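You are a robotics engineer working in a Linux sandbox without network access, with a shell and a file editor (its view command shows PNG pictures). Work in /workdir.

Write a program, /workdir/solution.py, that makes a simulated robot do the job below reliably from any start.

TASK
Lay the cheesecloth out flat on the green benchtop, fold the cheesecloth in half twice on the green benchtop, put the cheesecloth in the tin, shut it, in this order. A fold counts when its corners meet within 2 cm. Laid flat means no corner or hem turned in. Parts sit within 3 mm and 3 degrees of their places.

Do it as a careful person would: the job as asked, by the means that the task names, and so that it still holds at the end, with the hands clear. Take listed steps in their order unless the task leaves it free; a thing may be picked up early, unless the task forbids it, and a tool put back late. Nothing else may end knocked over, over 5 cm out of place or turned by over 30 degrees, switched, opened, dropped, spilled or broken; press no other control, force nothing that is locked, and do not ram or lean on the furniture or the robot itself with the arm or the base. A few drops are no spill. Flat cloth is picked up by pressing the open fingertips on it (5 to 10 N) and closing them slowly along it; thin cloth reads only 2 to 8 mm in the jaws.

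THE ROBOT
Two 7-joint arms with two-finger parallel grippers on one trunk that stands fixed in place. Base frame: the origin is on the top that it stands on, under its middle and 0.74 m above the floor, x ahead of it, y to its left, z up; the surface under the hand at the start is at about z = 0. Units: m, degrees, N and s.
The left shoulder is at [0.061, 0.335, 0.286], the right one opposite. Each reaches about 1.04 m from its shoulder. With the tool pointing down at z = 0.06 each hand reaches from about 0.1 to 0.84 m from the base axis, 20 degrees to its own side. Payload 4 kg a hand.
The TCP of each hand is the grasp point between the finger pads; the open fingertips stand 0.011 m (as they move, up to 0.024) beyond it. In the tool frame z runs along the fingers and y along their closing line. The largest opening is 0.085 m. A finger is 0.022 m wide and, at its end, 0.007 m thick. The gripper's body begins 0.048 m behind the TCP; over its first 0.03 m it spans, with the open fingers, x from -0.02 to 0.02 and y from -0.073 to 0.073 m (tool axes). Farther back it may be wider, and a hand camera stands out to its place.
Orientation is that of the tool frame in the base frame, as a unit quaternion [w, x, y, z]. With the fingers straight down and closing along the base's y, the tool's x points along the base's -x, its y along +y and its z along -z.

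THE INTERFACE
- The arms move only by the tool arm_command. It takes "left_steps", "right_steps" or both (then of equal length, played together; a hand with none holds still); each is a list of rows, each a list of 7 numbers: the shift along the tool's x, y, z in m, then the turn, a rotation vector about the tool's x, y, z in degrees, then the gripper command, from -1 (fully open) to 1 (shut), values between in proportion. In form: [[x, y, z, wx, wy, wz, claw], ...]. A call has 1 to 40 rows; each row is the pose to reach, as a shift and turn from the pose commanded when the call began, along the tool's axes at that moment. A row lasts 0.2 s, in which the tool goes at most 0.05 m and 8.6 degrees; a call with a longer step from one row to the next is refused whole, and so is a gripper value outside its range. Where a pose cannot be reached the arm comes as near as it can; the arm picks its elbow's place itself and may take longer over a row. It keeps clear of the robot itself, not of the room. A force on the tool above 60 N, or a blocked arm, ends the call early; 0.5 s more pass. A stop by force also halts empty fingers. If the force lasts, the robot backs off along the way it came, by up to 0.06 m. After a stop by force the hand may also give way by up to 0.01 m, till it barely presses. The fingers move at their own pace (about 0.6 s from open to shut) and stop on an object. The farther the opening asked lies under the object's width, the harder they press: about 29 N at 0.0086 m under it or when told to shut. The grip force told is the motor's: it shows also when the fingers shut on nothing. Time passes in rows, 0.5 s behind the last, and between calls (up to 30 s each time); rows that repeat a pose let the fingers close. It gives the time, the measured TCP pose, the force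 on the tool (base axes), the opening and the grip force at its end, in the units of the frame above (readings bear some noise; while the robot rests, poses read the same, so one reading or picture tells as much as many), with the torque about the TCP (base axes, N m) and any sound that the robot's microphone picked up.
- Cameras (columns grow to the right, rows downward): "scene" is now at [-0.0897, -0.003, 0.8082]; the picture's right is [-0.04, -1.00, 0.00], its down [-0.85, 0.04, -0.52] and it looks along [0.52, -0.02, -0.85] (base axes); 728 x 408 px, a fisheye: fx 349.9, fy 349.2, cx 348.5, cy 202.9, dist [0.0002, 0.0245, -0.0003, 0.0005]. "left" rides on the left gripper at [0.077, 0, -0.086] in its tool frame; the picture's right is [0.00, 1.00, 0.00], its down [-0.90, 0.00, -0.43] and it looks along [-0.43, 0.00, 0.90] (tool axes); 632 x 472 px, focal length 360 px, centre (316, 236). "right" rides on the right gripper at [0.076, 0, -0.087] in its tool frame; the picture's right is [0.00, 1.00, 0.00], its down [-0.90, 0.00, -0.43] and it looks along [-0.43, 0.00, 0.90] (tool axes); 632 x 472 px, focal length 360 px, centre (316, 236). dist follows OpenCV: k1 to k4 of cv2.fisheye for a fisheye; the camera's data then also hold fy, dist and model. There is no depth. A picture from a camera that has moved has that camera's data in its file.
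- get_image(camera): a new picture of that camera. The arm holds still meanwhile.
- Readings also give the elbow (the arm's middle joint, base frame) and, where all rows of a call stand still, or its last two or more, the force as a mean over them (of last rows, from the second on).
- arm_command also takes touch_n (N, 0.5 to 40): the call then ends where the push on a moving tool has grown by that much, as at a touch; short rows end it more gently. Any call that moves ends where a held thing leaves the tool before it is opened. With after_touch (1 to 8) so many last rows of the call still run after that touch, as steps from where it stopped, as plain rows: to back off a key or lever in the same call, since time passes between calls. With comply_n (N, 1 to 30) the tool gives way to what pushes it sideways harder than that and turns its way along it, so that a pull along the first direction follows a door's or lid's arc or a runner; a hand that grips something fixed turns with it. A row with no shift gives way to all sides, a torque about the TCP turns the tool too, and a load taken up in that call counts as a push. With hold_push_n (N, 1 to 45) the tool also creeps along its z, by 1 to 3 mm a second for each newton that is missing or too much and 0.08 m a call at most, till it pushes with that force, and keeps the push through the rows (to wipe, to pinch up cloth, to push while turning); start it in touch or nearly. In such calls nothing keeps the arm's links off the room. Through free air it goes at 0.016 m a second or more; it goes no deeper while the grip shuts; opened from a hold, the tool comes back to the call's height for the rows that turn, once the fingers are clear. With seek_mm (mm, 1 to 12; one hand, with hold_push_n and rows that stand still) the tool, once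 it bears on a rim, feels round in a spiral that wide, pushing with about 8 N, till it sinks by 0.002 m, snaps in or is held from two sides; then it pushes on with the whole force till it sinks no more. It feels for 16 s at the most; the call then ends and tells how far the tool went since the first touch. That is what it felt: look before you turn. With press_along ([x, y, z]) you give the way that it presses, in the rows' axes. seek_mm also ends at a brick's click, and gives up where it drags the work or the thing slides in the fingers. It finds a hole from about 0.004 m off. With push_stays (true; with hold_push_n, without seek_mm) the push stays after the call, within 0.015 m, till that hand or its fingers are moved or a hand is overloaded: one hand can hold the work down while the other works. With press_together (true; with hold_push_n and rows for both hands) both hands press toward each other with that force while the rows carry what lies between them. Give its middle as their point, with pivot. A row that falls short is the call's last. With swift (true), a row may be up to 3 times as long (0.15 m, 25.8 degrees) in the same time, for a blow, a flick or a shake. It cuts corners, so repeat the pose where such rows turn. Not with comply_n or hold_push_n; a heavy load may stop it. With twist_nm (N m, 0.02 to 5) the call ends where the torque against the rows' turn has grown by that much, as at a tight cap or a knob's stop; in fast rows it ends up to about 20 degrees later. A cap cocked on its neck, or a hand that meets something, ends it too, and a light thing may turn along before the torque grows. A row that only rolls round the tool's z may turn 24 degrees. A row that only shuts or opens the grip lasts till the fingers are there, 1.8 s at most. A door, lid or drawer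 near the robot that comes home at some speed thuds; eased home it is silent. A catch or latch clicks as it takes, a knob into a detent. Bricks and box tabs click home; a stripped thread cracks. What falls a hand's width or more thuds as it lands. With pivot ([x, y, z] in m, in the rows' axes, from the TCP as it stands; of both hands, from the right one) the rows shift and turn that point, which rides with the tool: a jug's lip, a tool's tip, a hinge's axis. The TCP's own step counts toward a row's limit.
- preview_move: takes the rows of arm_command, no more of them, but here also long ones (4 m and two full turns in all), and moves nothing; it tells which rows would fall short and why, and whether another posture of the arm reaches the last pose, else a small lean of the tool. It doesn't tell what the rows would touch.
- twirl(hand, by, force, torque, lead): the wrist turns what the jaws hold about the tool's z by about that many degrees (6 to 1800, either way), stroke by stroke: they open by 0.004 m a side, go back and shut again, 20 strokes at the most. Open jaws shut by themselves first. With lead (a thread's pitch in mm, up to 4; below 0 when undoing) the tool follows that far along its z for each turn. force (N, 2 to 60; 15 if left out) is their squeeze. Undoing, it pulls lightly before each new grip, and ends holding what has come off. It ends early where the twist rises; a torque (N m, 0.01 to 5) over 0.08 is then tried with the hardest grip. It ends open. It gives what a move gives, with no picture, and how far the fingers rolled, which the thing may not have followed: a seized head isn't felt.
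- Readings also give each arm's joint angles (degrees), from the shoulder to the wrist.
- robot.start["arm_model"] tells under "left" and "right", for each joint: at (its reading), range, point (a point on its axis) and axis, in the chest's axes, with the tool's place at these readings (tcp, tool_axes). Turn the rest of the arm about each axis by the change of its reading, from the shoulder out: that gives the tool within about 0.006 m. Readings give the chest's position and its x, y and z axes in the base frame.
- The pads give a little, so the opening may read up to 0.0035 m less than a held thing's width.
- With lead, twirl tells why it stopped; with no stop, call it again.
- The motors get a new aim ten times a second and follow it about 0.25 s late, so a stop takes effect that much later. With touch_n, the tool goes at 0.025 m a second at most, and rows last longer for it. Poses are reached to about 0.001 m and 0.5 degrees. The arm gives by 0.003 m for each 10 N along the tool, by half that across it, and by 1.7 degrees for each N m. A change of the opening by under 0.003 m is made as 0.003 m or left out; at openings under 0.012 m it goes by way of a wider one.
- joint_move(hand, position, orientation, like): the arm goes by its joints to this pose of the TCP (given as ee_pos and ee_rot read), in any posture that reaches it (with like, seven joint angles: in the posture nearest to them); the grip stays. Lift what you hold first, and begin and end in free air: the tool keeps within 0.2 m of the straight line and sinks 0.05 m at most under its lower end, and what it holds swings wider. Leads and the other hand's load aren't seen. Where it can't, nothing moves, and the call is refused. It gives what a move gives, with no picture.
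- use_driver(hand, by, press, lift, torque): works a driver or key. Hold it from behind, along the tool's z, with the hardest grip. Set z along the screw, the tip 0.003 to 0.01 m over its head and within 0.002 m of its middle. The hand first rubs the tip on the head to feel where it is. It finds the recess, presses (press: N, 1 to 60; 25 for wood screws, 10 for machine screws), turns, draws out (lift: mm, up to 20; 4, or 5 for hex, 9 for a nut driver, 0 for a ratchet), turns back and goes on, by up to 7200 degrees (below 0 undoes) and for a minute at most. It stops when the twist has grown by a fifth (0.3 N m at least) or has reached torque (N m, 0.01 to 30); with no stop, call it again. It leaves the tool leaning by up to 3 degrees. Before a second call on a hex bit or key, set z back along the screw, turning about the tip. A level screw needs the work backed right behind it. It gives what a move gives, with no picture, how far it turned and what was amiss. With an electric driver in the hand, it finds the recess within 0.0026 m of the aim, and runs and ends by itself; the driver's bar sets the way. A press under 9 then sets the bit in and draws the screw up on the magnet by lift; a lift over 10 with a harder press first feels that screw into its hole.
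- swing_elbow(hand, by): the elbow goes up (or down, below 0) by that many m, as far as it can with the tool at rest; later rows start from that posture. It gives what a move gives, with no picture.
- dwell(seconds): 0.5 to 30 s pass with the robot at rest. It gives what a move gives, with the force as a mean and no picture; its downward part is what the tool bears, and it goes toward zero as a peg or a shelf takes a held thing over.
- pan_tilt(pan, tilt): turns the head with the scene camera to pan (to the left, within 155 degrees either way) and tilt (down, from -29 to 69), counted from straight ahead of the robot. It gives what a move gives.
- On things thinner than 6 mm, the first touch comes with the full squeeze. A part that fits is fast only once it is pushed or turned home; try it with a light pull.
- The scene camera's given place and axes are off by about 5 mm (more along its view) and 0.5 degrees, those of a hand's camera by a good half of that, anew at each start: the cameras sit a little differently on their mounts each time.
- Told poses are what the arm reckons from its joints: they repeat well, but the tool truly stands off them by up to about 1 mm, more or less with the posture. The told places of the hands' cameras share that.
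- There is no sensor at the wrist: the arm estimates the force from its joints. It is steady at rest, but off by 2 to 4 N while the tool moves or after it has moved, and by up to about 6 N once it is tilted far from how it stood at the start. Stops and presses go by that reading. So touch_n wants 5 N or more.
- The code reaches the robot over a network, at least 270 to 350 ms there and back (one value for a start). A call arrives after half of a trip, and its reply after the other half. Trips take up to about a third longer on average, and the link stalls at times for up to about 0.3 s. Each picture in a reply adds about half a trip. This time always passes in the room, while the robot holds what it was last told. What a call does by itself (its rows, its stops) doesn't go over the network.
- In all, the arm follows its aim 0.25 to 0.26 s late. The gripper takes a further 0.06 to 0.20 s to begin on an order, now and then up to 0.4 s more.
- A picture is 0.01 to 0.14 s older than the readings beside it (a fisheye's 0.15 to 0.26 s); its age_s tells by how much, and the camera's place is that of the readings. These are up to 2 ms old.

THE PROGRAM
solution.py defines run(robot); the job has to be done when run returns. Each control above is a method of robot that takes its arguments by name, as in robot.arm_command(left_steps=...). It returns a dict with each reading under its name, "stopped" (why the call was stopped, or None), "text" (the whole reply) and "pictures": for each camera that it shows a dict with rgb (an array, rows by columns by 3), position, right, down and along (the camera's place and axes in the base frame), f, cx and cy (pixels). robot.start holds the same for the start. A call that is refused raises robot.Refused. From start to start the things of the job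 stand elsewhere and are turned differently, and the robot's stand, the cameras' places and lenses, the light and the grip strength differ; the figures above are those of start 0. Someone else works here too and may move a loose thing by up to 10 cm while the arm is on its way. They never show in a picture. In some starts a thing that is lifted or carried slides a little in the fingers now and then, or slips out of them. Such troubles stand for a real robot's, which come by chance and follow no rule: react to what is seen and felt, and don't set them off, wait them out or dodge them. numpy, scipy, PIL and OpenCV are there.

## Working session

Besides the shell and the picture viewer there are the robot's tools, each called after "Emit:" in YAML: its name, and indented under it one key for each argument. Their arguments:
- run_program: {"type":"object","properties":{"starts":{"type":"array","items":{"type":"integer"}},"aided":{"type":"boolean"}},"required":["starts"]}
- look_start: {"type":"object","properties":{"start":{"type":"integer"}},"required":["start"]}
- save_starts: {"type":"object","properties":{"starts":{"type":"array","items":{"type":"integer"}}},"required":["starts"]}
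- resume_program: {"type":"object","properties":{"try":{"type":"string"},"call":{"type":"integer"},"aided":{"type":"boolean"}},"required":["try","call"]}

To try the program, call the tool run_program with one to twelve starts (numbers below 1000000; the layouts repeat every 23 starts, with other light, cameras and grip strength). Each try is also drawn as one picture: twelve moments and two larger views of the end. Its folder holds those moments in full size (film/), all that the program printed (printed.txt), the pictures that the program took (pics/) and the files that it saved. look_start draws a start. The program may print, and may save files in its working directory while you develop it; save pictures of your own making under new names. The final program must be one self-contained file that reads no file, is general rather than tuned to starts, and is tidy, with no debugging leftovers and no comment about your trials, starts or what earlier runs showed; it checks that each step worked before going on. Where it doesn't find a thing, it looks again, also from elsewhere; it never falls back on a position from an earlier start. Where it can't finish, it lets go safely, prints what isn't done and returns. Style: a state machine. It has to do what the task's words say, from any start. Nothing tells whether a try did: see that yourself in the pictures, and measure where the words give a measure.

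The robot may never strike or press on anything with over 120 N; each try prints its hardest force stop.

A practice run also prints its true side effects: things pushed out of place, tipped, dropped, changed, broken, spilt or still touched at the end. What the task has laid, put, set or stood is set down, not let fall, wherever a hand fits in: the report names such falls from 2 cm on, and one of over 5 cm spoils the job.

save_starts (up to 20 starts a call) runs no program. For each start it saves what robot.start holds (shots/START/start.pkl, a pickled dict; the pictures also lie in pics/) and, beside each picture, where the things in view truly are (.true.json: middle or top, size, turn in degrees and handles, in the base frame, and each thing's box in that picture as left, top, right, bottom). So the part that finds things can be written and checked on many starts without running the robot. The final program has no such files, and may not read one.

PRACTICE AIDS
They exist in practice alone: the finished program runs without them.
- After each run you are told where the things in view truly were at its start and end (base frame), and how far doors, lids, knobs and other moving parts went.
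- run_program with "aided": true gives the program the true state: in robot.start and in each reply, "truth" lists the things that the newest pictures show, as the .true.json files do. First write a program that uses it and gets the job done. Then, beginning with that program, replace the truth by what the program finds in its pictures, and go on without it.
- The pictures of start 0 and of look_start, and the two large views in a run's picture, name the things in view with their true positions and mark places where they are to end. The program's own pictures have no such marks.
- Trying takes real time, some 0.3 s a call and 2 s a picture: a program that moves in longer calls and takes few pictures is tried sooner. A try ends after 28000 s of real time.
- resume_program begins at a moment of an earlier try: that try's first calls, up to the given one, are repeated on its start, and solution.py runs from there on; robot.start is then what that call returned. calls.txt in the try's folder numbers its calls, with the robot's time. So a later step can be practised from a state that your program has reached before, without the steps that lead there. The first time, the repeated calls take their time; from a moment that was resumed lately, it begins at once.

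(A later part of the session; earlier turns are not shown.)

```bash
cd /workdir; ls; ls src dev; wc -l src/*; cat src/1_base.py
```

```text
__pycache__
dev
pics
runs
shots
solution.py
src
start0
dev:
9_dev.py
a6.py
build.sh
cam.py
crop.py
e1.py
e10.py
e11.py
e12.py
e13.py
e14.py
e15.py
e2.py
e3.py
e4.py
e5.py
e6.py
e7.py
e8.py
e9.py
mont.py
off.py
seq.py
sum.py
t1.py
t2.py
t3.py
t4.py
t5.py
variant.py
xlib.py
ylib.py

src:
1_base.py
2_see.py
3_plan.py
4_job.py
  380 src/1_base.py
  467 src/2_see.py
  216 src/3_plan.py
  395 src/4_job.py
 1458 total
"""Lay the cheesecloth flat, fold it in half twice, put it in the tin and shut the tin.

The job is a state machine (class Job). Every state looks, acts, looks again and names the
next state from what it saw. Lengths are in metres and angles in degrees, in the base frame.
"""
import itertools
import math
import re
from collections import Counter
from dataclasses import dataclass, replace

import cv2
import numpy as np
from scipy.optimize import least_squares
from scipy.spatial.transform import Rotation

# The things
CLOTH = 0.35
TIN, TIN_RIM, TIN_FLOOR = 0.244, 0.045, 0.004
LID, LID_PLATE, LID_PLUG = 0.248, 0.011, 0.008
KNOB = 0.036

# The robot
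HANDS = ("left", "right")
SIDE = {"left": 1.0, "right": -1.0}
SHOULDER = {hand: np.array([0.06, 0.33 * SIDE[hand], 0.286]) for hand in HANDS}
UPPER_ARM, FOREARM, HAND_LENGTH = 0.421, 0.314, 0.333
FINGERTIP = 0.024
WIDE = 0.085
CAMERA_MOUNT = np.array([0.077, 0.0, -0.086])
CAMERA_LEAN = 12.5
FINGER_ROW = 0.595
# Balls that cover a hand (tool axes, from the fingertips) and the fixed posts: x, y, z, radius
HAND_BALLS = np.array([[0, 0.04, -0.08, 0.03], [0, -0.04, -0.08, 0.03], [0, 0, -0.14, 0.045],
                       [0.08, 0, -0.115, 0.03], [0, 0, -0.23, 0.05], [0, 0, -0.33, 0.055]])
POST_BALLS = np.array([[-0.11 * z, 0, z, 0.06] for z in np.arange(0, 0.7, 0.04)]
                      + [[*SHOULDER[hand][:2], z, 0.055] for hand in HANDS for z in np.arange(0, 0.33, 0.04)])


class Setback(Exception):
    """A step did not go as planned; the job looks again and carries on."""


class Lost(Setback):
    """A thing is not where it was last seen."""


class Stuck(Exception):
    """The job cannot be finished."""


# ---------------------------------------------------------------- plane geometry

def length(v):
    return float(np.linalg.norm(v))


def unit(v):
    return np.asarray(v, float) / (length(v) + 1e-12)


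def heading(v):
    return math.degrees(math.atan2(v[1], v[0]))


def direction(angle):
    return np.array([math.cos(math.radians(angle)), math.sin(math.radians(angle))])


def leftward(v):
    return np.array([-v[1], v[0]])


def wrap(angle, period=360.0):
    return (angle + period / 2) % period - period / 2


def ramp(value, good, bad):
    """0 at or beyond the good value, 1 at the bad one, and more past it."""
    return max(0.0, (value - good) / (bad - good))


def square(centre, yaw, size):
    return np.array([centre + direction(yaw + 45 + 90 * k) * size / math.sqrt(2) for k in range(4)])


def sides(polygon):
    return zip(polygon, np.roll(polygon, -1, axis=0))


def depth_inside(polygon, points):
    """How far the points lie inside a convex anticlockwise polygon; below 0 outside it."""
    return np.min([(np.asarray(points) - a) @ leftward(unit(b - a)) for a, b in sides(polygon)], axis=0)


def clearance(first, second):
    """The gap between two convex anticlockwise polygons; below 0 where they overlap."""
    return max(-((other - a) @ leftward(unit(b - a))).max()
               for one, other in ((first, second), (second, first)) for a, b in sides(one))


def anticlockwise(polygon):
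    polygon = np.asarray(polygon, float)
    return polygon if cv2.contourArea(polygon.astype(np.float32), True) > 0 else polygon[::-1]


def bounding_rectangle(points):
    return anticlockwise(cv2.boxPoints(cv2.minAreaRect((np.asarray(points) * 1000).astype(np.float32))) / 1000)


@dataclass
class Box:
    """The tin or the lid: a square, with the height and the slope of its top."""
    centre: np.ndarray
    yaw: float
    size: float
    z: float
    slope: tuple = (0.0, 0.0)

    def outline(self, margin=0.0):
        return square(self.centre, self.yaw, self.size + 2 * margin)

    def tilt(self):
        return math.degrees(math.atan(length(self.slope)))


# ---------------------------------------------------------------- poses and reach

@dataclass
class Pose:
    """Where the shut fingertips are, how the hand is turned, and how wide it is open.

    The fingers close across yaw and the camera looks toward it. The wrist leans toward
    the lean vector, by its length in degrees.
    """
    xy: np.ndarray
    z: float
    yaw: float
    gap: float
    lean: tuple = (0.0, 0.0)

    def but(self, **changes):
        return replace(self, **changes)

    def shifted(self, by, **changes):
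        return replace(self, xy=self.xy + by, **changes)

    def axes(self):
        cos, sin = direction(self.yaw)
        tip_over = cv2.Rodrigues(np.radians([-self.lean[1], self.lean[0], 0.0]))[0]
        return tip_over @ np.array([[-cos, -sin, 0], [-sin, cos, 0], [0, 0, -1]])

    def tip(self):
        return np.array([*self.xy, self.z])

    def tcp(self):
        return self.tip() - FINGERTIP * self.axes()[:, 2]

    def wrist(self):
        return self.tip() - HAND_LENGTH * self.axes()[:, 2]

    def balls(self):
        return np.column_stack([self.tip() + HAND_BALLS[:, :3] @ self.axes().T, HAND_BALLS[:, 3]])


def between(start, end, share, pivot=None):
    """The pose at that share of the way: on a line, or on an arc round the pivot."""
    def mix(a, b):
        return np.asarray(a, float) * (1 - share) + np.asarray(b, float) * share
    xy = mix(start.xy, end.xy)
    if pivot is not None:
        a, b = start.xy - pivot, end.xy - pivot
        xy = pivot + mix(length(a), length(b)) * direction(mix(heading(a), heading(b)))
    return Pose(xy, float(mix(start.z, end.z)), float(mix(start.yaw, end.yaw)), end.gap, mix(start.lean, end.lean))


def easiest_yaw(hand, xy):
    """The yaw that puts the last joint in the middle of its range."""
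    return heading(xy - SHOULDER[hand][:2]) - 180


def yaw_choices(hand, xy, yaw, period):
    """All yaws within the last joint's range that equal this one up to the period."""
    middle = easiest_yaw(hand, xy)
    first = middle - 170 + (yaw - middle + 170) % period
    return list(np.arange(first, middle + 170, period))


def elbow_of(hand, wrist):
    """Where the elbow is when it stands as high as it can."""
    reach = wrist - SHOULDER[hand]
    span, radius = length(reach), length(reach[:2])
    cos = (UPPER_ARM ** 2 + span ** 2 - FOREARM ** 2) / (2 * UPPER_ARM * span)
    pitch = math.atan2(reach[2], radius) + math.acos(max(-1.0, min(1.0, cos)))
    return SHOULDER[hand] + UPPER_ARM * np.array([*(unit(reach[:2]) * math.cos(pitch)), math.sin(pitch)])


def limb_balls(*joints):
    return np.array([[*point, 0.05] for a, b in zip(joints, joints[1:]) for point in np.linspace(a, b, 10)])


def ball_gap(first, second):
    apart = np.linalg.norm(first[:, None, :3] - second[None, :, :3], axis=2)
    return float((apart - first[:, None, 3] - second[None, :, 3]).min())


def strain(hand, pose):
    """How hard a pose is for the arm: 0 is easy, and over 1 is out of reach."""
    wrist = pose.wrist()
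    reach = wrist - SHOULDER[hand]
    bend = math.degrees(math.acos(np.clip(unit(wrist - elbow_of(hand, wrist)) @ unit(pose.tip() - wrist), -1, 1)))
    roll = abs(pose.yaw - easiest_yaw(hand, wrist[:2]))
    return max(ramp(length(reach), 0.275, 0.25), ramp(length(reach), 0.68, 0.725), ramp(length(reach[:2]), 0.22, 0.12),
               ramp(bend, 104, 115), ramp(roll, 135, 166), ramp(ball_gap(pose.balls(), POST_BALLS), 0.055, 0.02))


def crowding(poses):
    """How near the two arms come to each other: 0 is well apart, and over 1 too near."""
    arms = [np.vstack([pose.balls(), limb_balls(elbow_of(hand, pose.wrist()), pose.wrist())])
            for hand, pose in poses.items()]
    return ramp(ball_gap(*arms), 0.08, 0.035) if len(arms) == 2 else 0.0


def eased(hand, pose, level_fingers=True):
    """The pose, leaned as far as helps the arm, and its cost. Level fingers keep equal height."""
    best = strain(hand, pose), pose
    way = direction(pose.yaw) if level_fingers else unit(pose.xy - SHOULDER[hand][:2])
    for angle in (5, -5, 10, -10, 15, -15, 20, -20):
        if best[0] <= abs(angle) * 0.015:
            break
        leaned = pose.but(lean=np.add(pose.lean, way * angle))
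        cost = strain(hand, leaned) + abs(angle) * 0.015
        if cost < best[0]:
            best = cost, leaned
    return best


def easiest(hand, pose, period, level_fingers=True):
    """The eased pose with the best of the yaws that equal this one up to the period, and its cost."""
    return min((eased(hand, pose.but(yaw=yaw), level_fingers) for yaw in yaw_choices(hand, pose.xy, pose.yaw, period)),
               key=lambda option: option[0])


def viewpoint(hand, target, height, yaw=0.0, period=30.0):
    """The easiest pose from which the hand's camera looks straight down on the target, and its cost."""
    options = []
    for choice, lower in itertools.product(yaw_choices(hand, target, yaw, period), (0.0, 0.05, 0.1)):
        pose = Pose(np.zeros(2), 0.0, choice, WIDE, direction(choice) * CAMERA_LEAN)
        camera = pose.tcp() + pose.axes() @ CAMERA_MOUNT
        pose = pose.but(xy=target - camera[:2], z=height - lower - camera[2])
        options.append((strain(hand, pose) + 6 * lower + abs(choice - easiest_yaw(hand, target)) / 1000, pose))
    return min(options, key=lambda option: option[0])


def rest_pose(hand):
    xy = SHOULDER[hand][:2] + 0.36 * direction(65 * SIDE[hand])
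    return Pose(xy, 0.25, easiest_yaw(hand, xy) - 40 * SIDE[hand], WIDE)


# ---------------------------------------------------------------- motion

@dataclass
class Leg:
    """One stretch of a move: where the hands go, how far a row takes them, and its fewest rows."""
    poses: dict
    step: float = 0.04
    rows: int = 1
    arc: bool = False


class Arms:
    """Moves the hands and keeps their newest readings."""

    def __init__(self, robot):
        self.robot = robot
        self.gap = {hand: WIDE for hand in HANDS}
        self.take(robot.start)

    def take(self, reading):
        self.reading = reading
        self.pose = {hand: self.measured(hand) for hand in HANDS}

    def frame(self, hand):
        w, x, y, z = self.reading[hand + "_ee_rot"]
        return np.array(self.reading[hand + "_ee_pos"]), Rotation.from_quat([x, y, z, w]).as_matrix()

    def measured(self, hand):
        tcp, axes = self.frame(hand)
        tip = tcp + FINGERTIP * axes[:, 2]
        lean = unit(-axes[:2, 2]) * math.degrees(math.acos(min(1.0, -axes[2, 2])))
        upright = cv2.Rodrigues(np.radians([lean[1], -lean[0], 0.0]))[0] @ axes
        expected = easiest_yaw(hand, tip[:2]) - SIDE[hand] * self.reading[hand + "_joint angles"][6]
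        yaw = expected + wrap(heading(-upright[:2, 0]) - expected)
        return Pose(tip[:2], tip[2], yaw, self.gap[hand], lean)

    def opening(self, hand):
        return self.reading[hand + "_opening"]

    def balls(self, hand):
        pose = self.pose[hand]
        return np.vstack([pose.balls(), limb_balls(SHOULDER[hand], self.reading[hand + "_elbow"], pose.wrist())])

    def all(self, hands=HANDS, **changes):
        return {hand: self.pose[hand].but(**changes) for hand in hands}

    def send(self, path, **options):
        """Play up to 40 rows of poses in one call; returns why it stopped, if it did."""
        steps = {}
        for hand in path[0]:
            tcp, axes = self.frame(hand)
            steps[hand + "_steps"] = [
                [*map(float, axes.T @ (row[hand].tcp() - tcp)),
                 *map(float, Rotation.from_matrix(axes.T @ row[hand].axes()).as_rotvec(degrees=True)),
                 1 - 2 * min(row[hand].gap, WIDE) / WIDE] for row in path]
        reading = self.robot.arm_command(**steps, **options)
        last = re.search(r"row (\d+)", reading["stopped"] or "")
        done = min(int(last.group(1)), len(path)) if last else len(path)
        self.gap.update({hand: pose.gap for hand, pose in path[done - 1].items()})
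        self.take(reading)
        return done, reading["stopped"]

    def rows(self, legs):
        """The legs cut into rows, each with the number of its leg."""
        now = {hand: self.pose[hand] for leg in legs for hand in leg.poses}
        path = []
        for number, leg in enumerate(legs):
            goal = {**now, **leg.poses}
            pivot = {hand: SHOULDER[hand][:2] if leg.arc else None for hand in now}
            count = leg.rows
            for hand in leg.poses:
                way = [between(now[hand], goal[hand], k / 6, pivot[hand]).tcp() for k in range(7)]
                turn = abs(goal[hand].yaw - now[hand].yaw) + length(np.subtract(goal[hand].lean, now[hand].lean))
                far = 6 * np.linalg.norm(np.diff(way, axis=0), axis=1).max()
                count = max(count, math.ceil(far / leg.step - 0.05), math.ceil(turn / 8))
            path += [(number, {hand: between(now[hand], goal[hand], k / count, pivot[hand]) for hand in now})
                     for k in range(1, count + 1)]
            now = goal
        return path

    def move(self, *legs, touch=None, watch=False, within=0.02):
        """Follow the legs. Returns False where a touch, or with watch a lost load, ended it early."""
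        legs = [leg if isinstance(leg, Leg) else Leg(leg) for leg in legs]
        goal = {hand: pose for leg in legs for hand, pose in leg.poses.items()}
        path, hitches = self.rows(legs), 0
        while path:
            done, stopped = self.send([row for _, row in path[:40]], **({"touch_n": touch} if touch else {}))
            lost = bool(stopped) and "left the tool" in stopped
            if stopped and (watch if lost else touch):
                return False
            hitches += bool(stopped)
            if hitches > 3 or (stopped and not lost):
                raise Setback("a move was stopped: " + stopped)
            number, row = path[done - 1]
            path = path[done:]
            if stopped or (path and any(length(row[hand].tip() - self.pose[hand].tip()) > 0.004 for hand in row)):
                hitches += not stopped
                legs = legs[path[0][0] if path else number:]
                path = self.rows(legs)
        for hand, pose in goal.items():
            if length(pose.tip() - self.pose[hand].tip()) > within or abs(pose.yaw - self.pose[hand].yaw) > 10:
                raise Setback(f"the {hand} hand fell short of its pose")
        return True

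    def travel(self, poses, height=0.13, **options):
        """Go up, across and down to these poses."""
        up = {hand: self.pose[hand].but(z=max(self.pose[hand].z, height)) for hand in poses}
        over = {hand: pose.but(z=max(pose.z, height)) for hand, pose in poses.items()}
        return self.move(up, Leg(over, step=0.045, arc=True), poses, **options)

    def lift(self, hands, by):
        """Straight up; this also takes the give of a press out of the arms."""
        self.move({hand: self.pose[hand].but(z=self.pose[hand].z + by) for hand in hands}, within=1.0)

    def raise_elbows(self):
        for hand in HANDS:
            if elbow_of(hand, self.pose[hand].wrist())[2] - self.reading[hand + "_elbow"][2] > 0.02:
                try:
                    self.take(self.robot.swing_elbow(hand=hand, by=0.3))
                except self.robot.Refused:
                    pass
```

```bash
cd /workdir; cat src/2_see.py
```

```text
# ---------------------------------------------------------------- pictures

def disc(radius):
    size = 2 * int(round(radius)) + 1
    return cv2.getStructuringElement(cv2.MORPH_ELLIPSE, (size, size))


def morph(mask, operation, radius):
    return cv2.morphologyEx(mask.astype(np.uint8), operation, disc(radius)).astype(bool)


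def largest_contour(mask):
    contours = cv2.findContours(mask.astype(np.uint8), cv2.RETR_EXTERNAL, cv2.CHAIN_APPROX_NONE)[0]
    return max(contours, key=cv2.contourArea)[:, 0] if contours else None


class Colours:
    """What each pixel shows, from its log(G/R), log(G/B) and log(R) relative to the benchtop's."""

    def __init__(self, values, valid):
        self.values, self.valid = values, valid
        self.not_red, self.not_blue, self.light = np.moveaxis(values, -1, 0)
        bright = self.light > 0.62
        self.green = valid & ~bright & (self.not_red > -0.15) & (self.not_blue > -0.14)
        self.blue = valid & ~self.green & (self.not_blue - 0.6 * self.not_red < -0.11) & (self.not_red > -0.34)
        self.warm = valid & ~self.blue & (bright | (self.not_red < -0.17))
        self.pale = self.warm & (self.light > 0.25)


class Grid:
    """A square raster on a level plane."""

    def __init__(self, centre, reach, step):
        self.step, self.origin = step, np.asarray(centre) - reach
        ticks = np.arange(0, 2 * reach, step)
        self.points = np.stack(np.meshgrid(ticks, ticks), axis=-1) + self.origin

    def world(self, cells):
        return self.origin + np.asarray(cells, float) * self.step

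    def cells(self, points):
        return np.round((np.asarray(points) - self.origin) / self.step).astype(np.int32)

    def fill(self, polygon):
        mask = np.zeros(self.points.shape[:2], np.uint8)
        return cv2.fillPoly(mask, [self.cells(polygon)], 1).astype(bool)


class View:
    """One picture, with its camera's pose and the parts of the robot that may hide things."""

    def __init__(self, picture, bench_colour, robot_balls, on_hand):
        self.lens, self.robot_balls = picture, robot_balls
        self.told_position = np.array(picture["position"], float)
        self.told_axes = np.array([picture[name] for name in ("right", "down", "along")], float).T
        self.correct(np.zeros(6))
        red, green, blue = np.moveaxis(np.log(cv2.GaussianBlur(np.float32(picture["rgb"]), (0, 0), 0.7) + 3), -1, 0)
        values = np.stack([green - red, green - blue, red], axis=-1)
        valid = np.ones(red.shape, bool)
        if on_hand:
            valid[int(FINGER_ROW * len(valid)):] = False
        self.bench_colour = self.find_bench_colour(values[valid][::5], bench_colour)
        self.colours = Colours(np.float32(values - self.bench_colour), valid)

    @staticmethod
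    def find_bench_colour(samples, known):
        if known is None:
            lit = samples[samples[:, 2] > math.log(35)]
            greenness = lit[:, 0] + lit[:, 1]
            known = np.median(lit[greenness >= np.percentile(greenness, 90)], axis=0)
        alike = np.abs(samples[:, :2] - known[:2]).max(axis=1) < 0.07
        return np.median(samples[alike], axis=0) if alike.mean() > 0.05 else known

    def correct(self, error):
        """Allow for the way that the camera sits on its mount: a shift and a turn in its own axes."""
        self.position = self.told_position + self.told_axes @ error[:3]
        self.axes = self.told_axes @ Rotation.from_rotvec(error[3:]).as_matrix()

    def pixels(self, points, z):
        lens = self.lens
        x, y, depth = np.moveaxis((np.insert(points, 2, z, axis=-1) - self.position) @ self.axes, -1, 0)
        if lens.get("model") == "fisheye":
            radius = np.hypot(x, y) + 1e-9
            angle = np.arctan2(radius, depth)
            scale = angle * (1 + sum(k * angle ** (2 * n + 2) for n, k in enumerate(lens["dist"]))) / radius
        else:
            scale = 1 / np.maximum(depth, 1e-3)
        return np.stack([lens["cx"] + lens["f"] * x * scale, lens["cy"] + lens.get("fy", lens["f"]) * y * scale], -1)

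    def on_plane(self, pixels, z, slope=(0.0, 0.0), through=(0.0, 0.0)):
        """Where the rays of a hand camera's pixels meet a plane."""
        lens = self.lens
        rays = np.insert((pixels - [lens["cx"], lens["cy"]]) / lens["f"], 2, 1.0, axis=-1) @ self.axes.T
        normal = np.array([-slope[0], -slope[1], 1.0])
        reach = (np.array([*through, z]) - self.position) @ normal / (rays @ normal)
        return self.position[:2] + rays[..., :2] * reach[..., None]

    def shadow(self, point, z):
        """Where the line of sight through a point meets the level z, and how much it magnifies."""
        scale = (self.position[2] - z) / (self.position[2] - point[2])
        return self.position[:2] + (point[:2] - self.position[:2]) * scale, scale

    def cover(self, box, margin):
        """The part of the benchtop that a box hides."""
        base = box.outline(margin)
        top = [self.shadow(np.array([*corner, box.z]), 0.0)[0] for corner in base]
        return cv2.convexHull(np.vstack([base, top]).astype(np.float32))[:, 0]

    def sample(self, points, z):
        where = self.pixels(points, z).astype(np.float32)
        valid = cv2.remap(self.colours.valid.astype(np.float32), where, None, cv2.INTER_LINEAR) > 0.99
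        return Colours(cv2.remap(self.colours.values, where, None, cv2.INTER_LINEAR), valid)

    def from_above(self, grid, z):
        """The picture as seen from straight above, without what the robot hides."""
        seen = self.sample(grid.points, z)
        hidden = np.zeros(seen.valid.shape, np.uint8)
        for ball in self.robot_balls[self.robot_balls[:, 2] < self.position[2] - 0.12]:
            centre, scale = self.shadow(ball, z)
            radius = (1.15 * ball[3] + 0.005) * scale / grid.step
            cv2.circle(hidden, tuple(map(int, grid.cells(centre))), int(radius), 1, -1)
        return Colours(seen.values, seen.valid & (hidden == 0))


def mount_error(views, boxes):
    """How a hand camera sits on its mount, found by matching the benchtop between its pictures."""
    grid = Grid(np.mean([view.position[:2] for view in views], axis=0), 0.42, 0.0015)
    patch, play = 24, 9
    marks, usable = [], []
    for view in views:
        seen = view.from_above(grid, 0.0)
        bench = morph(morph(seen.green, cv2.MORPH_CLOSE, 7), cv2.MORPH_ERODE, 4) & seen.valid
        for box in boxes:
            bench &= ~grid.fill(view.cover(box, 0.02))
        usable.append(cv2.erode(bench.astype(np.uint8), np.ones((2 * patch + 1,) * 2, np.uint8), borderValue=0))
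        stains = cv2.GaussianBlur(np.ascontiguousarray(seen.not_red), (0, 0), 1.0)
        marks.append(stains - cv2.GaussianBlur(stains, (0, 0), 8))
    matches = []
    for i, j in itertools.combinations(range(len(views)), 2):
        pairs, edge = [], patch + play
        for row, column in itertools.product(range(edge, len(grid.points) - edge, 16), repeat=2):
            if usable[i][row, column] and usable[j][row, column]:
                fit = cv2.matchTemplate(marks[j][row - edge:row + edge + 1, column - edge:column + edge + 1],
                                        marks[i][row - patch:row + patch + 1, column - patch:column + patch + 1],
                                        cv2.TM_CCOEFF_NORMED)
                _, best, _, (x, y) = cv2.minMaxLoc(fit)
                if best > 0.7 and 0 < x < 2 * play and 0 < y < 2 * play:
                    fine = [(a - b) / (2 * (a + b - 2 * best) - 1e-9)
                            for a, b in ((fit[y, x - 1], fit[y, x + 1]), (fit[y - 1, x], fit[y + 1, x]))]
                    pairs.append([[column, row], [column + x - play + fine[0], row + y - play + fine[1]]])
        if pairs:
            places = grid.world(pairs)
            matches.append((i, j, views[i].pixels(places[:, 0], 0.0), views[j].pixels(places[:, 1], 0.0)))
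    usual = np.array([0.003] * 3 + [0.005] * 3)

    def misfit(scaled):
        for view in views:
            view.correct(scaled * usual)
        apart = [(views[i].on_plane(a, 0.0) - views[j].on_plane(b, 0.0)).ravel() / 0.001 for i, j, a, b in matches]
        return np.concatenate(apart + [scaled])

    return least_squares(misfit, np.zeros(6), loss="soft_l1").x * usual


# ---------------------------------------------------------------- finding the bench, the tin and the lid

def find_bench(view):
    grid = Grid((0.3, 0.0), 1.1, 0.004)
    green = morph(view.from_above(grid, 0.0).green, cv2.MORPH_OPEN, 4)
    _, labels, stats, _ = cv2.connectedComponentsWithStats(green.astype(np.uint8))
    large = np.flatnonzero(stats[:, cv2.CC_STAT_AREA] * grid.step ** 2 > 0.01)
    cells = np.argwhere(np.isin(labels, large) & green)[:, ::-1]
    return bounding_rectangle(grid.world(cells)) if len(cells) * grid.step ** 2 > 0.2 else None


def refine_bench(bench, views):
    """Move each side of the benchtop's outline onto the edge that the hand camera sees."""
    lines, across = [], np.arange(-0.04, 0.04, 0.001)
    for a, b in sides(bench):
        out, shares, offsets = -leftward(unit(b - a)), [], []
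        along = np.linspace(0.03, 0.97, 120)
        for view in views:
            seen = view.sample((a + np.outer(along, b - a))[:, None] + across[:, None] * out, 0.0)
            floor = ~seen.green & ~seen.blue & ~seen.pale
            clean = seen.valid.all(axis=1) & seen.green[:, :8].all(axis=1) & (floor[:, -8:].mean(axis=1) > 0.7)
            shares += list(along[clean])
            offsets += list(across[0] + 0.001 * seen.green[clean].sum(axis=1))
        start = slope = 0.0
        if len(offsets) >= 15:
            start, slope = least_squares(lambda p: np.append(p[0] + p[1] * np.array(shares) - offsets, p[1] * 0.1),
                                         [np.median(offsets), 0.0], loss="cauchy", f_scale=0.002).x
        lines.append((a + start * out, b + (start + slope) * out))
    return np.array([crossing(lines[k - 1], lines[k]) for k in range(4)])


def crossing(first, second):
    (a, b), (c, d) = first, second
    return a + (b - a) * np.linalg.solve(np.column_stack([b - a, c - d]), c - a)[0]


def search_box(view, is_lid, near, reach, z):
    """The best place for the lid or the tin within reach of a point, or None where nothing fits."""
    size = LID if is_lid else TIN
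    grid = Grid(near, reach + 0.22, 0.004)
    seen = view.from_above(grid, z)
    own = seen.blue if is_lid else seen.pale
    inside = np.float32(own) - seen.green - (seen.pale if is_lid else seen.blue)
    outside = np.float32(seen.green) - own
    seen_at_all = np.float32(seen.valid)
    stamp, best = Grid((0.0, 0.0), 0.202, 0.004), (0.0, None)
    allowed = np.linalg.norm(grid.points - near, axis=-1) < reach
    for yaw in np.arange(0, 90, 5.0):
        body = np.float32(stamp.fill(square(np.zeros(2), yaw, size)))
        ring = stamp.fill(square(np.zeros(2), yaw, size + 0.04)) - body
        body, ring = body / body.sum(), ring / ring.sum()
        score = cv2.filter2D(inside, -1, body) + 0.6 * cv2.filter2D(outside, -1, ring)
        score /= 0.3 + 0.7 * cv2.filter2D(seen_at_all, -1, body)
        _, top, _, cell = cv2.minMaxLoc(score * allowed)
        if top > best[0]:
            best = top, Box(grid.world(cell), yaw, size, z)
    return best[1] if best[0] > 0.75 else None


def fit_box(view, guess, is_lid):
    """Fit the rim of the tin, or the lid's plate with its height and slope, to a close picture."""
    colours = view.colours
    own = morph(colours.blue if is_lid else colours.valid & ~colours.green & ~colours.blue, cv2.MORPH_OPEN, 2)
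    other = morph(colours.valid & ~own if is_lid else colours.green, cv2.MORPH_OPEN, 2)
    border = (own & morph(other, cv2.MORPH_DILATE, 1)) | (other & morph(own, cv2.MORPH_DILATE, 1))
    pixels = np.argwhere(border)[:, ::-1].astype(float)

    def box_of(p):
        return replace(guess, centre=p[:2], yaw=math.degrees(p[2]), z=p[3], slope=p[4:6])

    def local(p, chosen):
        box = box_of(p)
        places = view.on_plane(chosen, box.z, box.slope, box.centre) - box.centre
        ahead = direction(box.yaw)
        return np.column_stack([places @ way * math.hypot(1, way @ box.slope) for way in (ahead, leftward(ahead))])

    def misfit(p, chosen):
        freedom = np.array([0.02, 0.02, 0.02]) if is_lid else np.array([20.0, 20.0, 20.0])
        return np.append(np.abs(local(p, chosen)).max(axis=1) - guess.size / 2, (p[3:] - [guess.z, 0, 0]) * freedom)

    p = np.array([*guess.centre, math.radians(guess.yaw), guess.z, 0.0, 0.0])
    for band in (0.03, 0.012, 0.004, 0.003):
        place = np.abs(local(p, pixels))
        chosen = pixels[(np.abs(place.max(axis=1) - guess.size / 2) < band) & (place.min(axis=1) < 0.105)]
        if len(chosen) < 150:
            return None
        p = least_squares(misfit, p, args=(chosen,), loss="soft_l1", f_scale=band / 5, x_scale="jac").x
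    place = local(p, chosen)
    on_each_axis = [np.sum(np.abs(place[:, k]) > np.abs(place[:, 1 - k])) for k in (0, 1)]
    return box_of(p) if min(on_each_axis) > 60 else None


# ---------------------------------------------------------------- finding the cloth

@dataclass
class Tip:
    """A point of the cloth's outline that may be a corner."""
    xy: np.ndarray
    inward: float
    opening: float
    arc: float
    merit: float


class Cloth:
    """The cloth's silhouette in one picture."""

    def __init__(self, grid, seen, contour):
        self.grid, self.seen = grid, seen
        points = anticlockwise(grid.world(contour))
        self.mask = grid.fill(points)
        self.area = cv2.contourArea(points.astype(np.float32))
        self.centre = grid.points[self.mask].mean(axis=0)
        self.whole = not (morph(self.mask, cv2.MORPH_DILATE, 3) & ~seen.valid).any()
        run = np.append(0, np.cumsum([length(b - a) for a, b in sides(points)]))
        even = np.arange(0, run[-1], 0.002)
        points = np.column_stack([np.interp(even, run[:-1], points[:, k], period=run[-1]) for k in (0, 1)])
        self.outline = (np.roll(points, 1, axis=0) + points + np.roll(points, -1, axis=0)) / 3
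        self.girth = 0.002 * len(self.outline)

    def angles(self, span):
        """At each point of the outline, the heading of the stretch ahead and the inner angle."""
        ahead, behind = (np.roll(self.outline, shift, axis=0) - self.outline for shift in (-span, span))
        forward = np.degrees(np.arctan2(ahead[:, 1], ahead[:, 0]))
        return forward, (np.degrees(np.arctan2(behind[:, 1], behind[:, 0])) - forward) % 360

    def tips(self):
        """The points where the outline juts out; sharp right angles have the most merit."""
        (_, fine), (forward, middle), (_, coarse) = (self.angles(span) for span in (4, 12, 24))
        blend, found = (fine + middle) / 2, []
        for k in np.flatnonzero(middle < 150):
            if blend[k] <= blend.take(range(k - 8, k + 9), mode="wrap").min():
                merit = 1 - ramp(fine[k], 110, 175) - abs(middle[k] - 92) / 120 - abs(coarse[k] - 90) / 150
                found.append(Tip(self.outline[k], forward[k] + middle[k] / 2, middle[k], 0.002 * k, merit))
        return sorted(found, key=lambda tip: -tip.merit)

    def corners(self):
        """The corners of the four-sided figure that fits the outline, from the hems next to them."""
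        corners = bounding_rectangle(self.outline)
        for band in (0.03, 0.012):
            hems = []
            for a, b in sides(corners):
                ahead = unit(b - a)
                along, across = (self.outline - a) @ ahead, (self.outline - a) @ leftward(ahead)
                near = (np.abs(across) < band) & (along > 0.012) & (along < length(b - a) - 0.012)
                hems.append([self.line(near & (np.abs(along - end) < 0.1), (a, b)) for end in (0, length(b - a))])
            corners = np.array([crossing(hems[k - 1][1], hems[k][0]) for k in range(4)])
        return corners

    def line(self, chosen, otherwise):
        if chosen.sum() < 15:
            return otherwise
        fit = cv2.fitLine(np.float32(self.outline[chosen] * 1000), cv2.DIST_HUBER, 0, 0.01, 0.01)[:, 0]
        return fit[2:] / 1000, fit[2:] / 1000 + fit[:2]

    def blunting(self, corners):
        """How much of each corner is missing."""
        return np.array([np.linalg.norm(self.outline - corner, axis=1).min() for corner in corners])

    def waviness(self, corners):
        """How far the outline strays from the four-sided figure."""
        return float(np.abs(depth_inside(corners, self.outline)).max())

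    def shaped(self, long_side, short_side):
        """The corners if the silhouette is a clean rectangle with sides in these ranges, else None."""
        if not self.whole or self.area < 0.9 * long_side[0] * short_side[0]:
            return None
        try:
            corners = self.corners()
        except np.linalg.LinAlgError:
            return None
        lengths = np.array([length(b - a) for a, b in sides(corners)])
        lengths = lengths if lengths[::2].sum() > lengths[1::2].sum() else np.roll(lengths, 1)
        sized = all(low < side < high for side, (low, high) in zip(lengths, (long_side, short_side) * 2))
        skew = abs(length(corners[0] - corners[2]) - length(corners[1] - corners[3]))
        clean = skew < 0.025 and self.blunting(corners).max() < 0.014 and self.waviness(corners) < 0.013
        return corners if sized and clean else None

    def creases(self, margin):
        """Where the cloth shades itself, more than the margin inside its outline."""
        light = cv2.GaussianBlur(np.ascontiguousarray(self.seen.light), (0, 0), 1.2)
        shade = cv2.morphologyEx(light, cv2.MORPH_BLACKHAT, disc(10))
        return self.grid.points[(shade > 0.13) & morph(self.mask, cv2.MORPH_ERODE, margin / self.grid.step)]


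def find_cloth(view, grid, bench, boxes, z=0.002):
    """The largest pale thing on the benchtop that is none of the boxes."""
    seen = view.from_above(grid, z)
    cell = 0.001 / grid.step
    free = morph(grid.fill(bench), cv2.MORPH_DILATE, 4 * cell) | (seen.light > 0.4)
    free &= depth_inside(bench, grid.points) > -0.12
    for box in boxes:
        free &= ~grid.fill(view.cover(box, 0.005))
    core = morph(seen.pale & free, cv2.MORPH_OPEN, 2)
    near_core = morph(core, cv2.MORPH_CLOSE, 10 * cell) | morph(core, cv2.MORPH_DILATE, 2 * cell)
    contour = largest_contour(near_core & seen.warm & free & (grid.fill(bench) | seen.pale))
    if contour is None or cv2.contourArea(contour) * grid.step ** 2 < 0.003:
        return None
    return Cloth(grid, seen, contour)


def find_cloth_in_tin(view, tin):
    """The cloth on the tin's floor, which it is redder or yellower than."""
    grid = Grid(tin.centre, 0.19, 0.001)
    seen = view.from_above(grid, TIN_FLOOR + 0.005)
    floor = grid.fill(tin.outline(-0.008)) & seen.valid
    warmth = cv2.GaussianBlur(seen.not_blue - 1.2 * seen.not_red, (0, 0), 2)
    levels = np.uint8(np.clip(warmth[floor] * 400, 0, 255))
    low, high = np.percentile(levels, (10, 75))
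    contour = largest_contour(morph(floor & (warmth * 400 > (low + high) / 2), cv2.MORPH_OPEN, 6))
    if high - low < 14 or contour is None or cv2.contourArea(contour) * grid.step ** 2 < 0.003:
        return None
    return Cloth(grid, seen, contour)


class Eyes:
    """Takes the pictures and keeps track of the benchtop, the tin and the lid."""

    def __init__(self, robot, arms):
        self.robot, self.arms = robot, arms
        self.bench_colour, self.mount = {}, {}
        self.bench = self.tin = self.lid = self.hand = None

    def view(self, camera):
        picture = self.robot.get_image(camera=camera)["pictures"][camera]
        balls = np.vstack([POST_BALLS[POST_BALLS[:, 2] < 0.33], *map(self.arms.balls, HANDS)])
        view = View(picture, self.bench_colour.get(camera), balls, camera in HANDS)
        view.correct(self.mount.get(camera, np.zeros(6)))
        self.bench_colour.setdefault(camera, view.bench_colour)
        return view

    def overviews(self):
        """Scene pictures with the arms out of the way, from one direction of the head after another."""
        self.arms.travel({hand: rest_pose(hand) for hand in HANDS}, within=0.1)
        for pan, tilt in ((0, 62), (30, 55), (-30, 55), (0, 45)):
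            self.arms.take(self.robot.pan_tilt(pan=pan, tilt=tilt))
            yield self.view("scene")

    def look_down(self, target, height, yaw=0.0, period=30.0, hand=None):
        """A picture from straight above the target, by the calibrated hand if that reaches."""
        options = {each: viewpoint(each, target, height, yaw, period) for each in ([hand] if hand else HANDS)}
        hand = min(options, key=lambda each: options[each][0] - 0.7 * (each == self.hand))
        self.arms.travel({each: options[each][1] if each == hand else rest_pose(each) for each in HANDS}, within=0.1)
        return self.view(hand)

    def survey(self):
        """Find the benchtop, the tin and the lid in the scene camera's pictures."""
        tin = lid = None
        for view in self.overviews():
            self.bench = find_bench(view) if self.bench is None else self.bench
            if self.bench is not None:
                tin = tin or search_box(view, False, self.bench.mean(axis=0), 0.65, TIN_RIM / 2)
                lid = lid or search_box(view, True, self.bench.mean(axis=0), 0.65, LID_PLATE)
            if tin and lid:
                self.tin, self.lid = replace(tin, z=TIN_RIM), lid
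                return
        raise Setback("the benchtop, the tin or the lid is not to be seen")

    def calibrate(self):
        """Learn how the camera of the hand nearest to the tin sits, and where the benchtop ends."""
        hand = self.hand = min(HANDS, key=lambda each: abs(length(self.tin.centre - SHOULDER[each][:2]) - 0.4))
        middle = np.array([0.38, 0.08 * SIDE[hand]])
        easy = easiest_yaw(hand, middle)
        views = [self.look_down(middle + shift, height, easy + turn, 360.0, hand) for shift, height, turn in (
            ((0.04, 0.0), 0.55, 85 * SIDE[hand]), ((-0.04, 0.0), 0.38, 0.0), ((0.0, 0.08 * SIDE[hand]), 0.5, -85 * SIDE[hand]))]
        self.mount[hand] = mount_error(views, [self.tin, self.lid])
        for view in views:
            view.correct(self.mount[hand])
        self.bench = refine_bench(self.bench, views)

    def measure(self, box, is_lid, hand):
        """The tin or the lid as a close picture shows it, and that picture."""
        for _ in range(3):
            view = self.look_down(box.centre, box.z + 0.42, box.yaw, 90.0, hand)
            found = search_box(view, is_lid, box.centre, 0.14, box.z)
            if found is None:
                break
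            aimed, box = length(found.centre - box.centre) < 0.04, found
            fitted = fit_box(view, found, is_lid)
            if fitted and aimed:
                return fitted, view
        raise Lost("the lid is not where it was" if is_lid else "the tin is not where it was")

    def boxes_moved(self, view):
        """Whether bare benchtop shows where the tin or the lid should be."""
        for box in (self.tin, self.lid):
            grid = Grid(box.centre, 0.18, 0.004)
            if view.from_above(grid, box.z).green[grid.fill(box.outline(-0.02))].mean() > 0.04:
                return True
        return False

    def cloth_in(self, view, centre, reach, step):
        return find_cloth(view, Grid(centre, reach, step), self.bench, [self.tin, self.lid])

    def search_cloth(self):
        """Where the scene camera sees the cloth on the benchtop, or None."""
        for view in self.overviews():
            cloth = self.cloth_in(view, self.bench.mean(axis=0), 0.75, 0.002)
            if cloth and cloth.area > 0.008:
                return cloth
        return None
```

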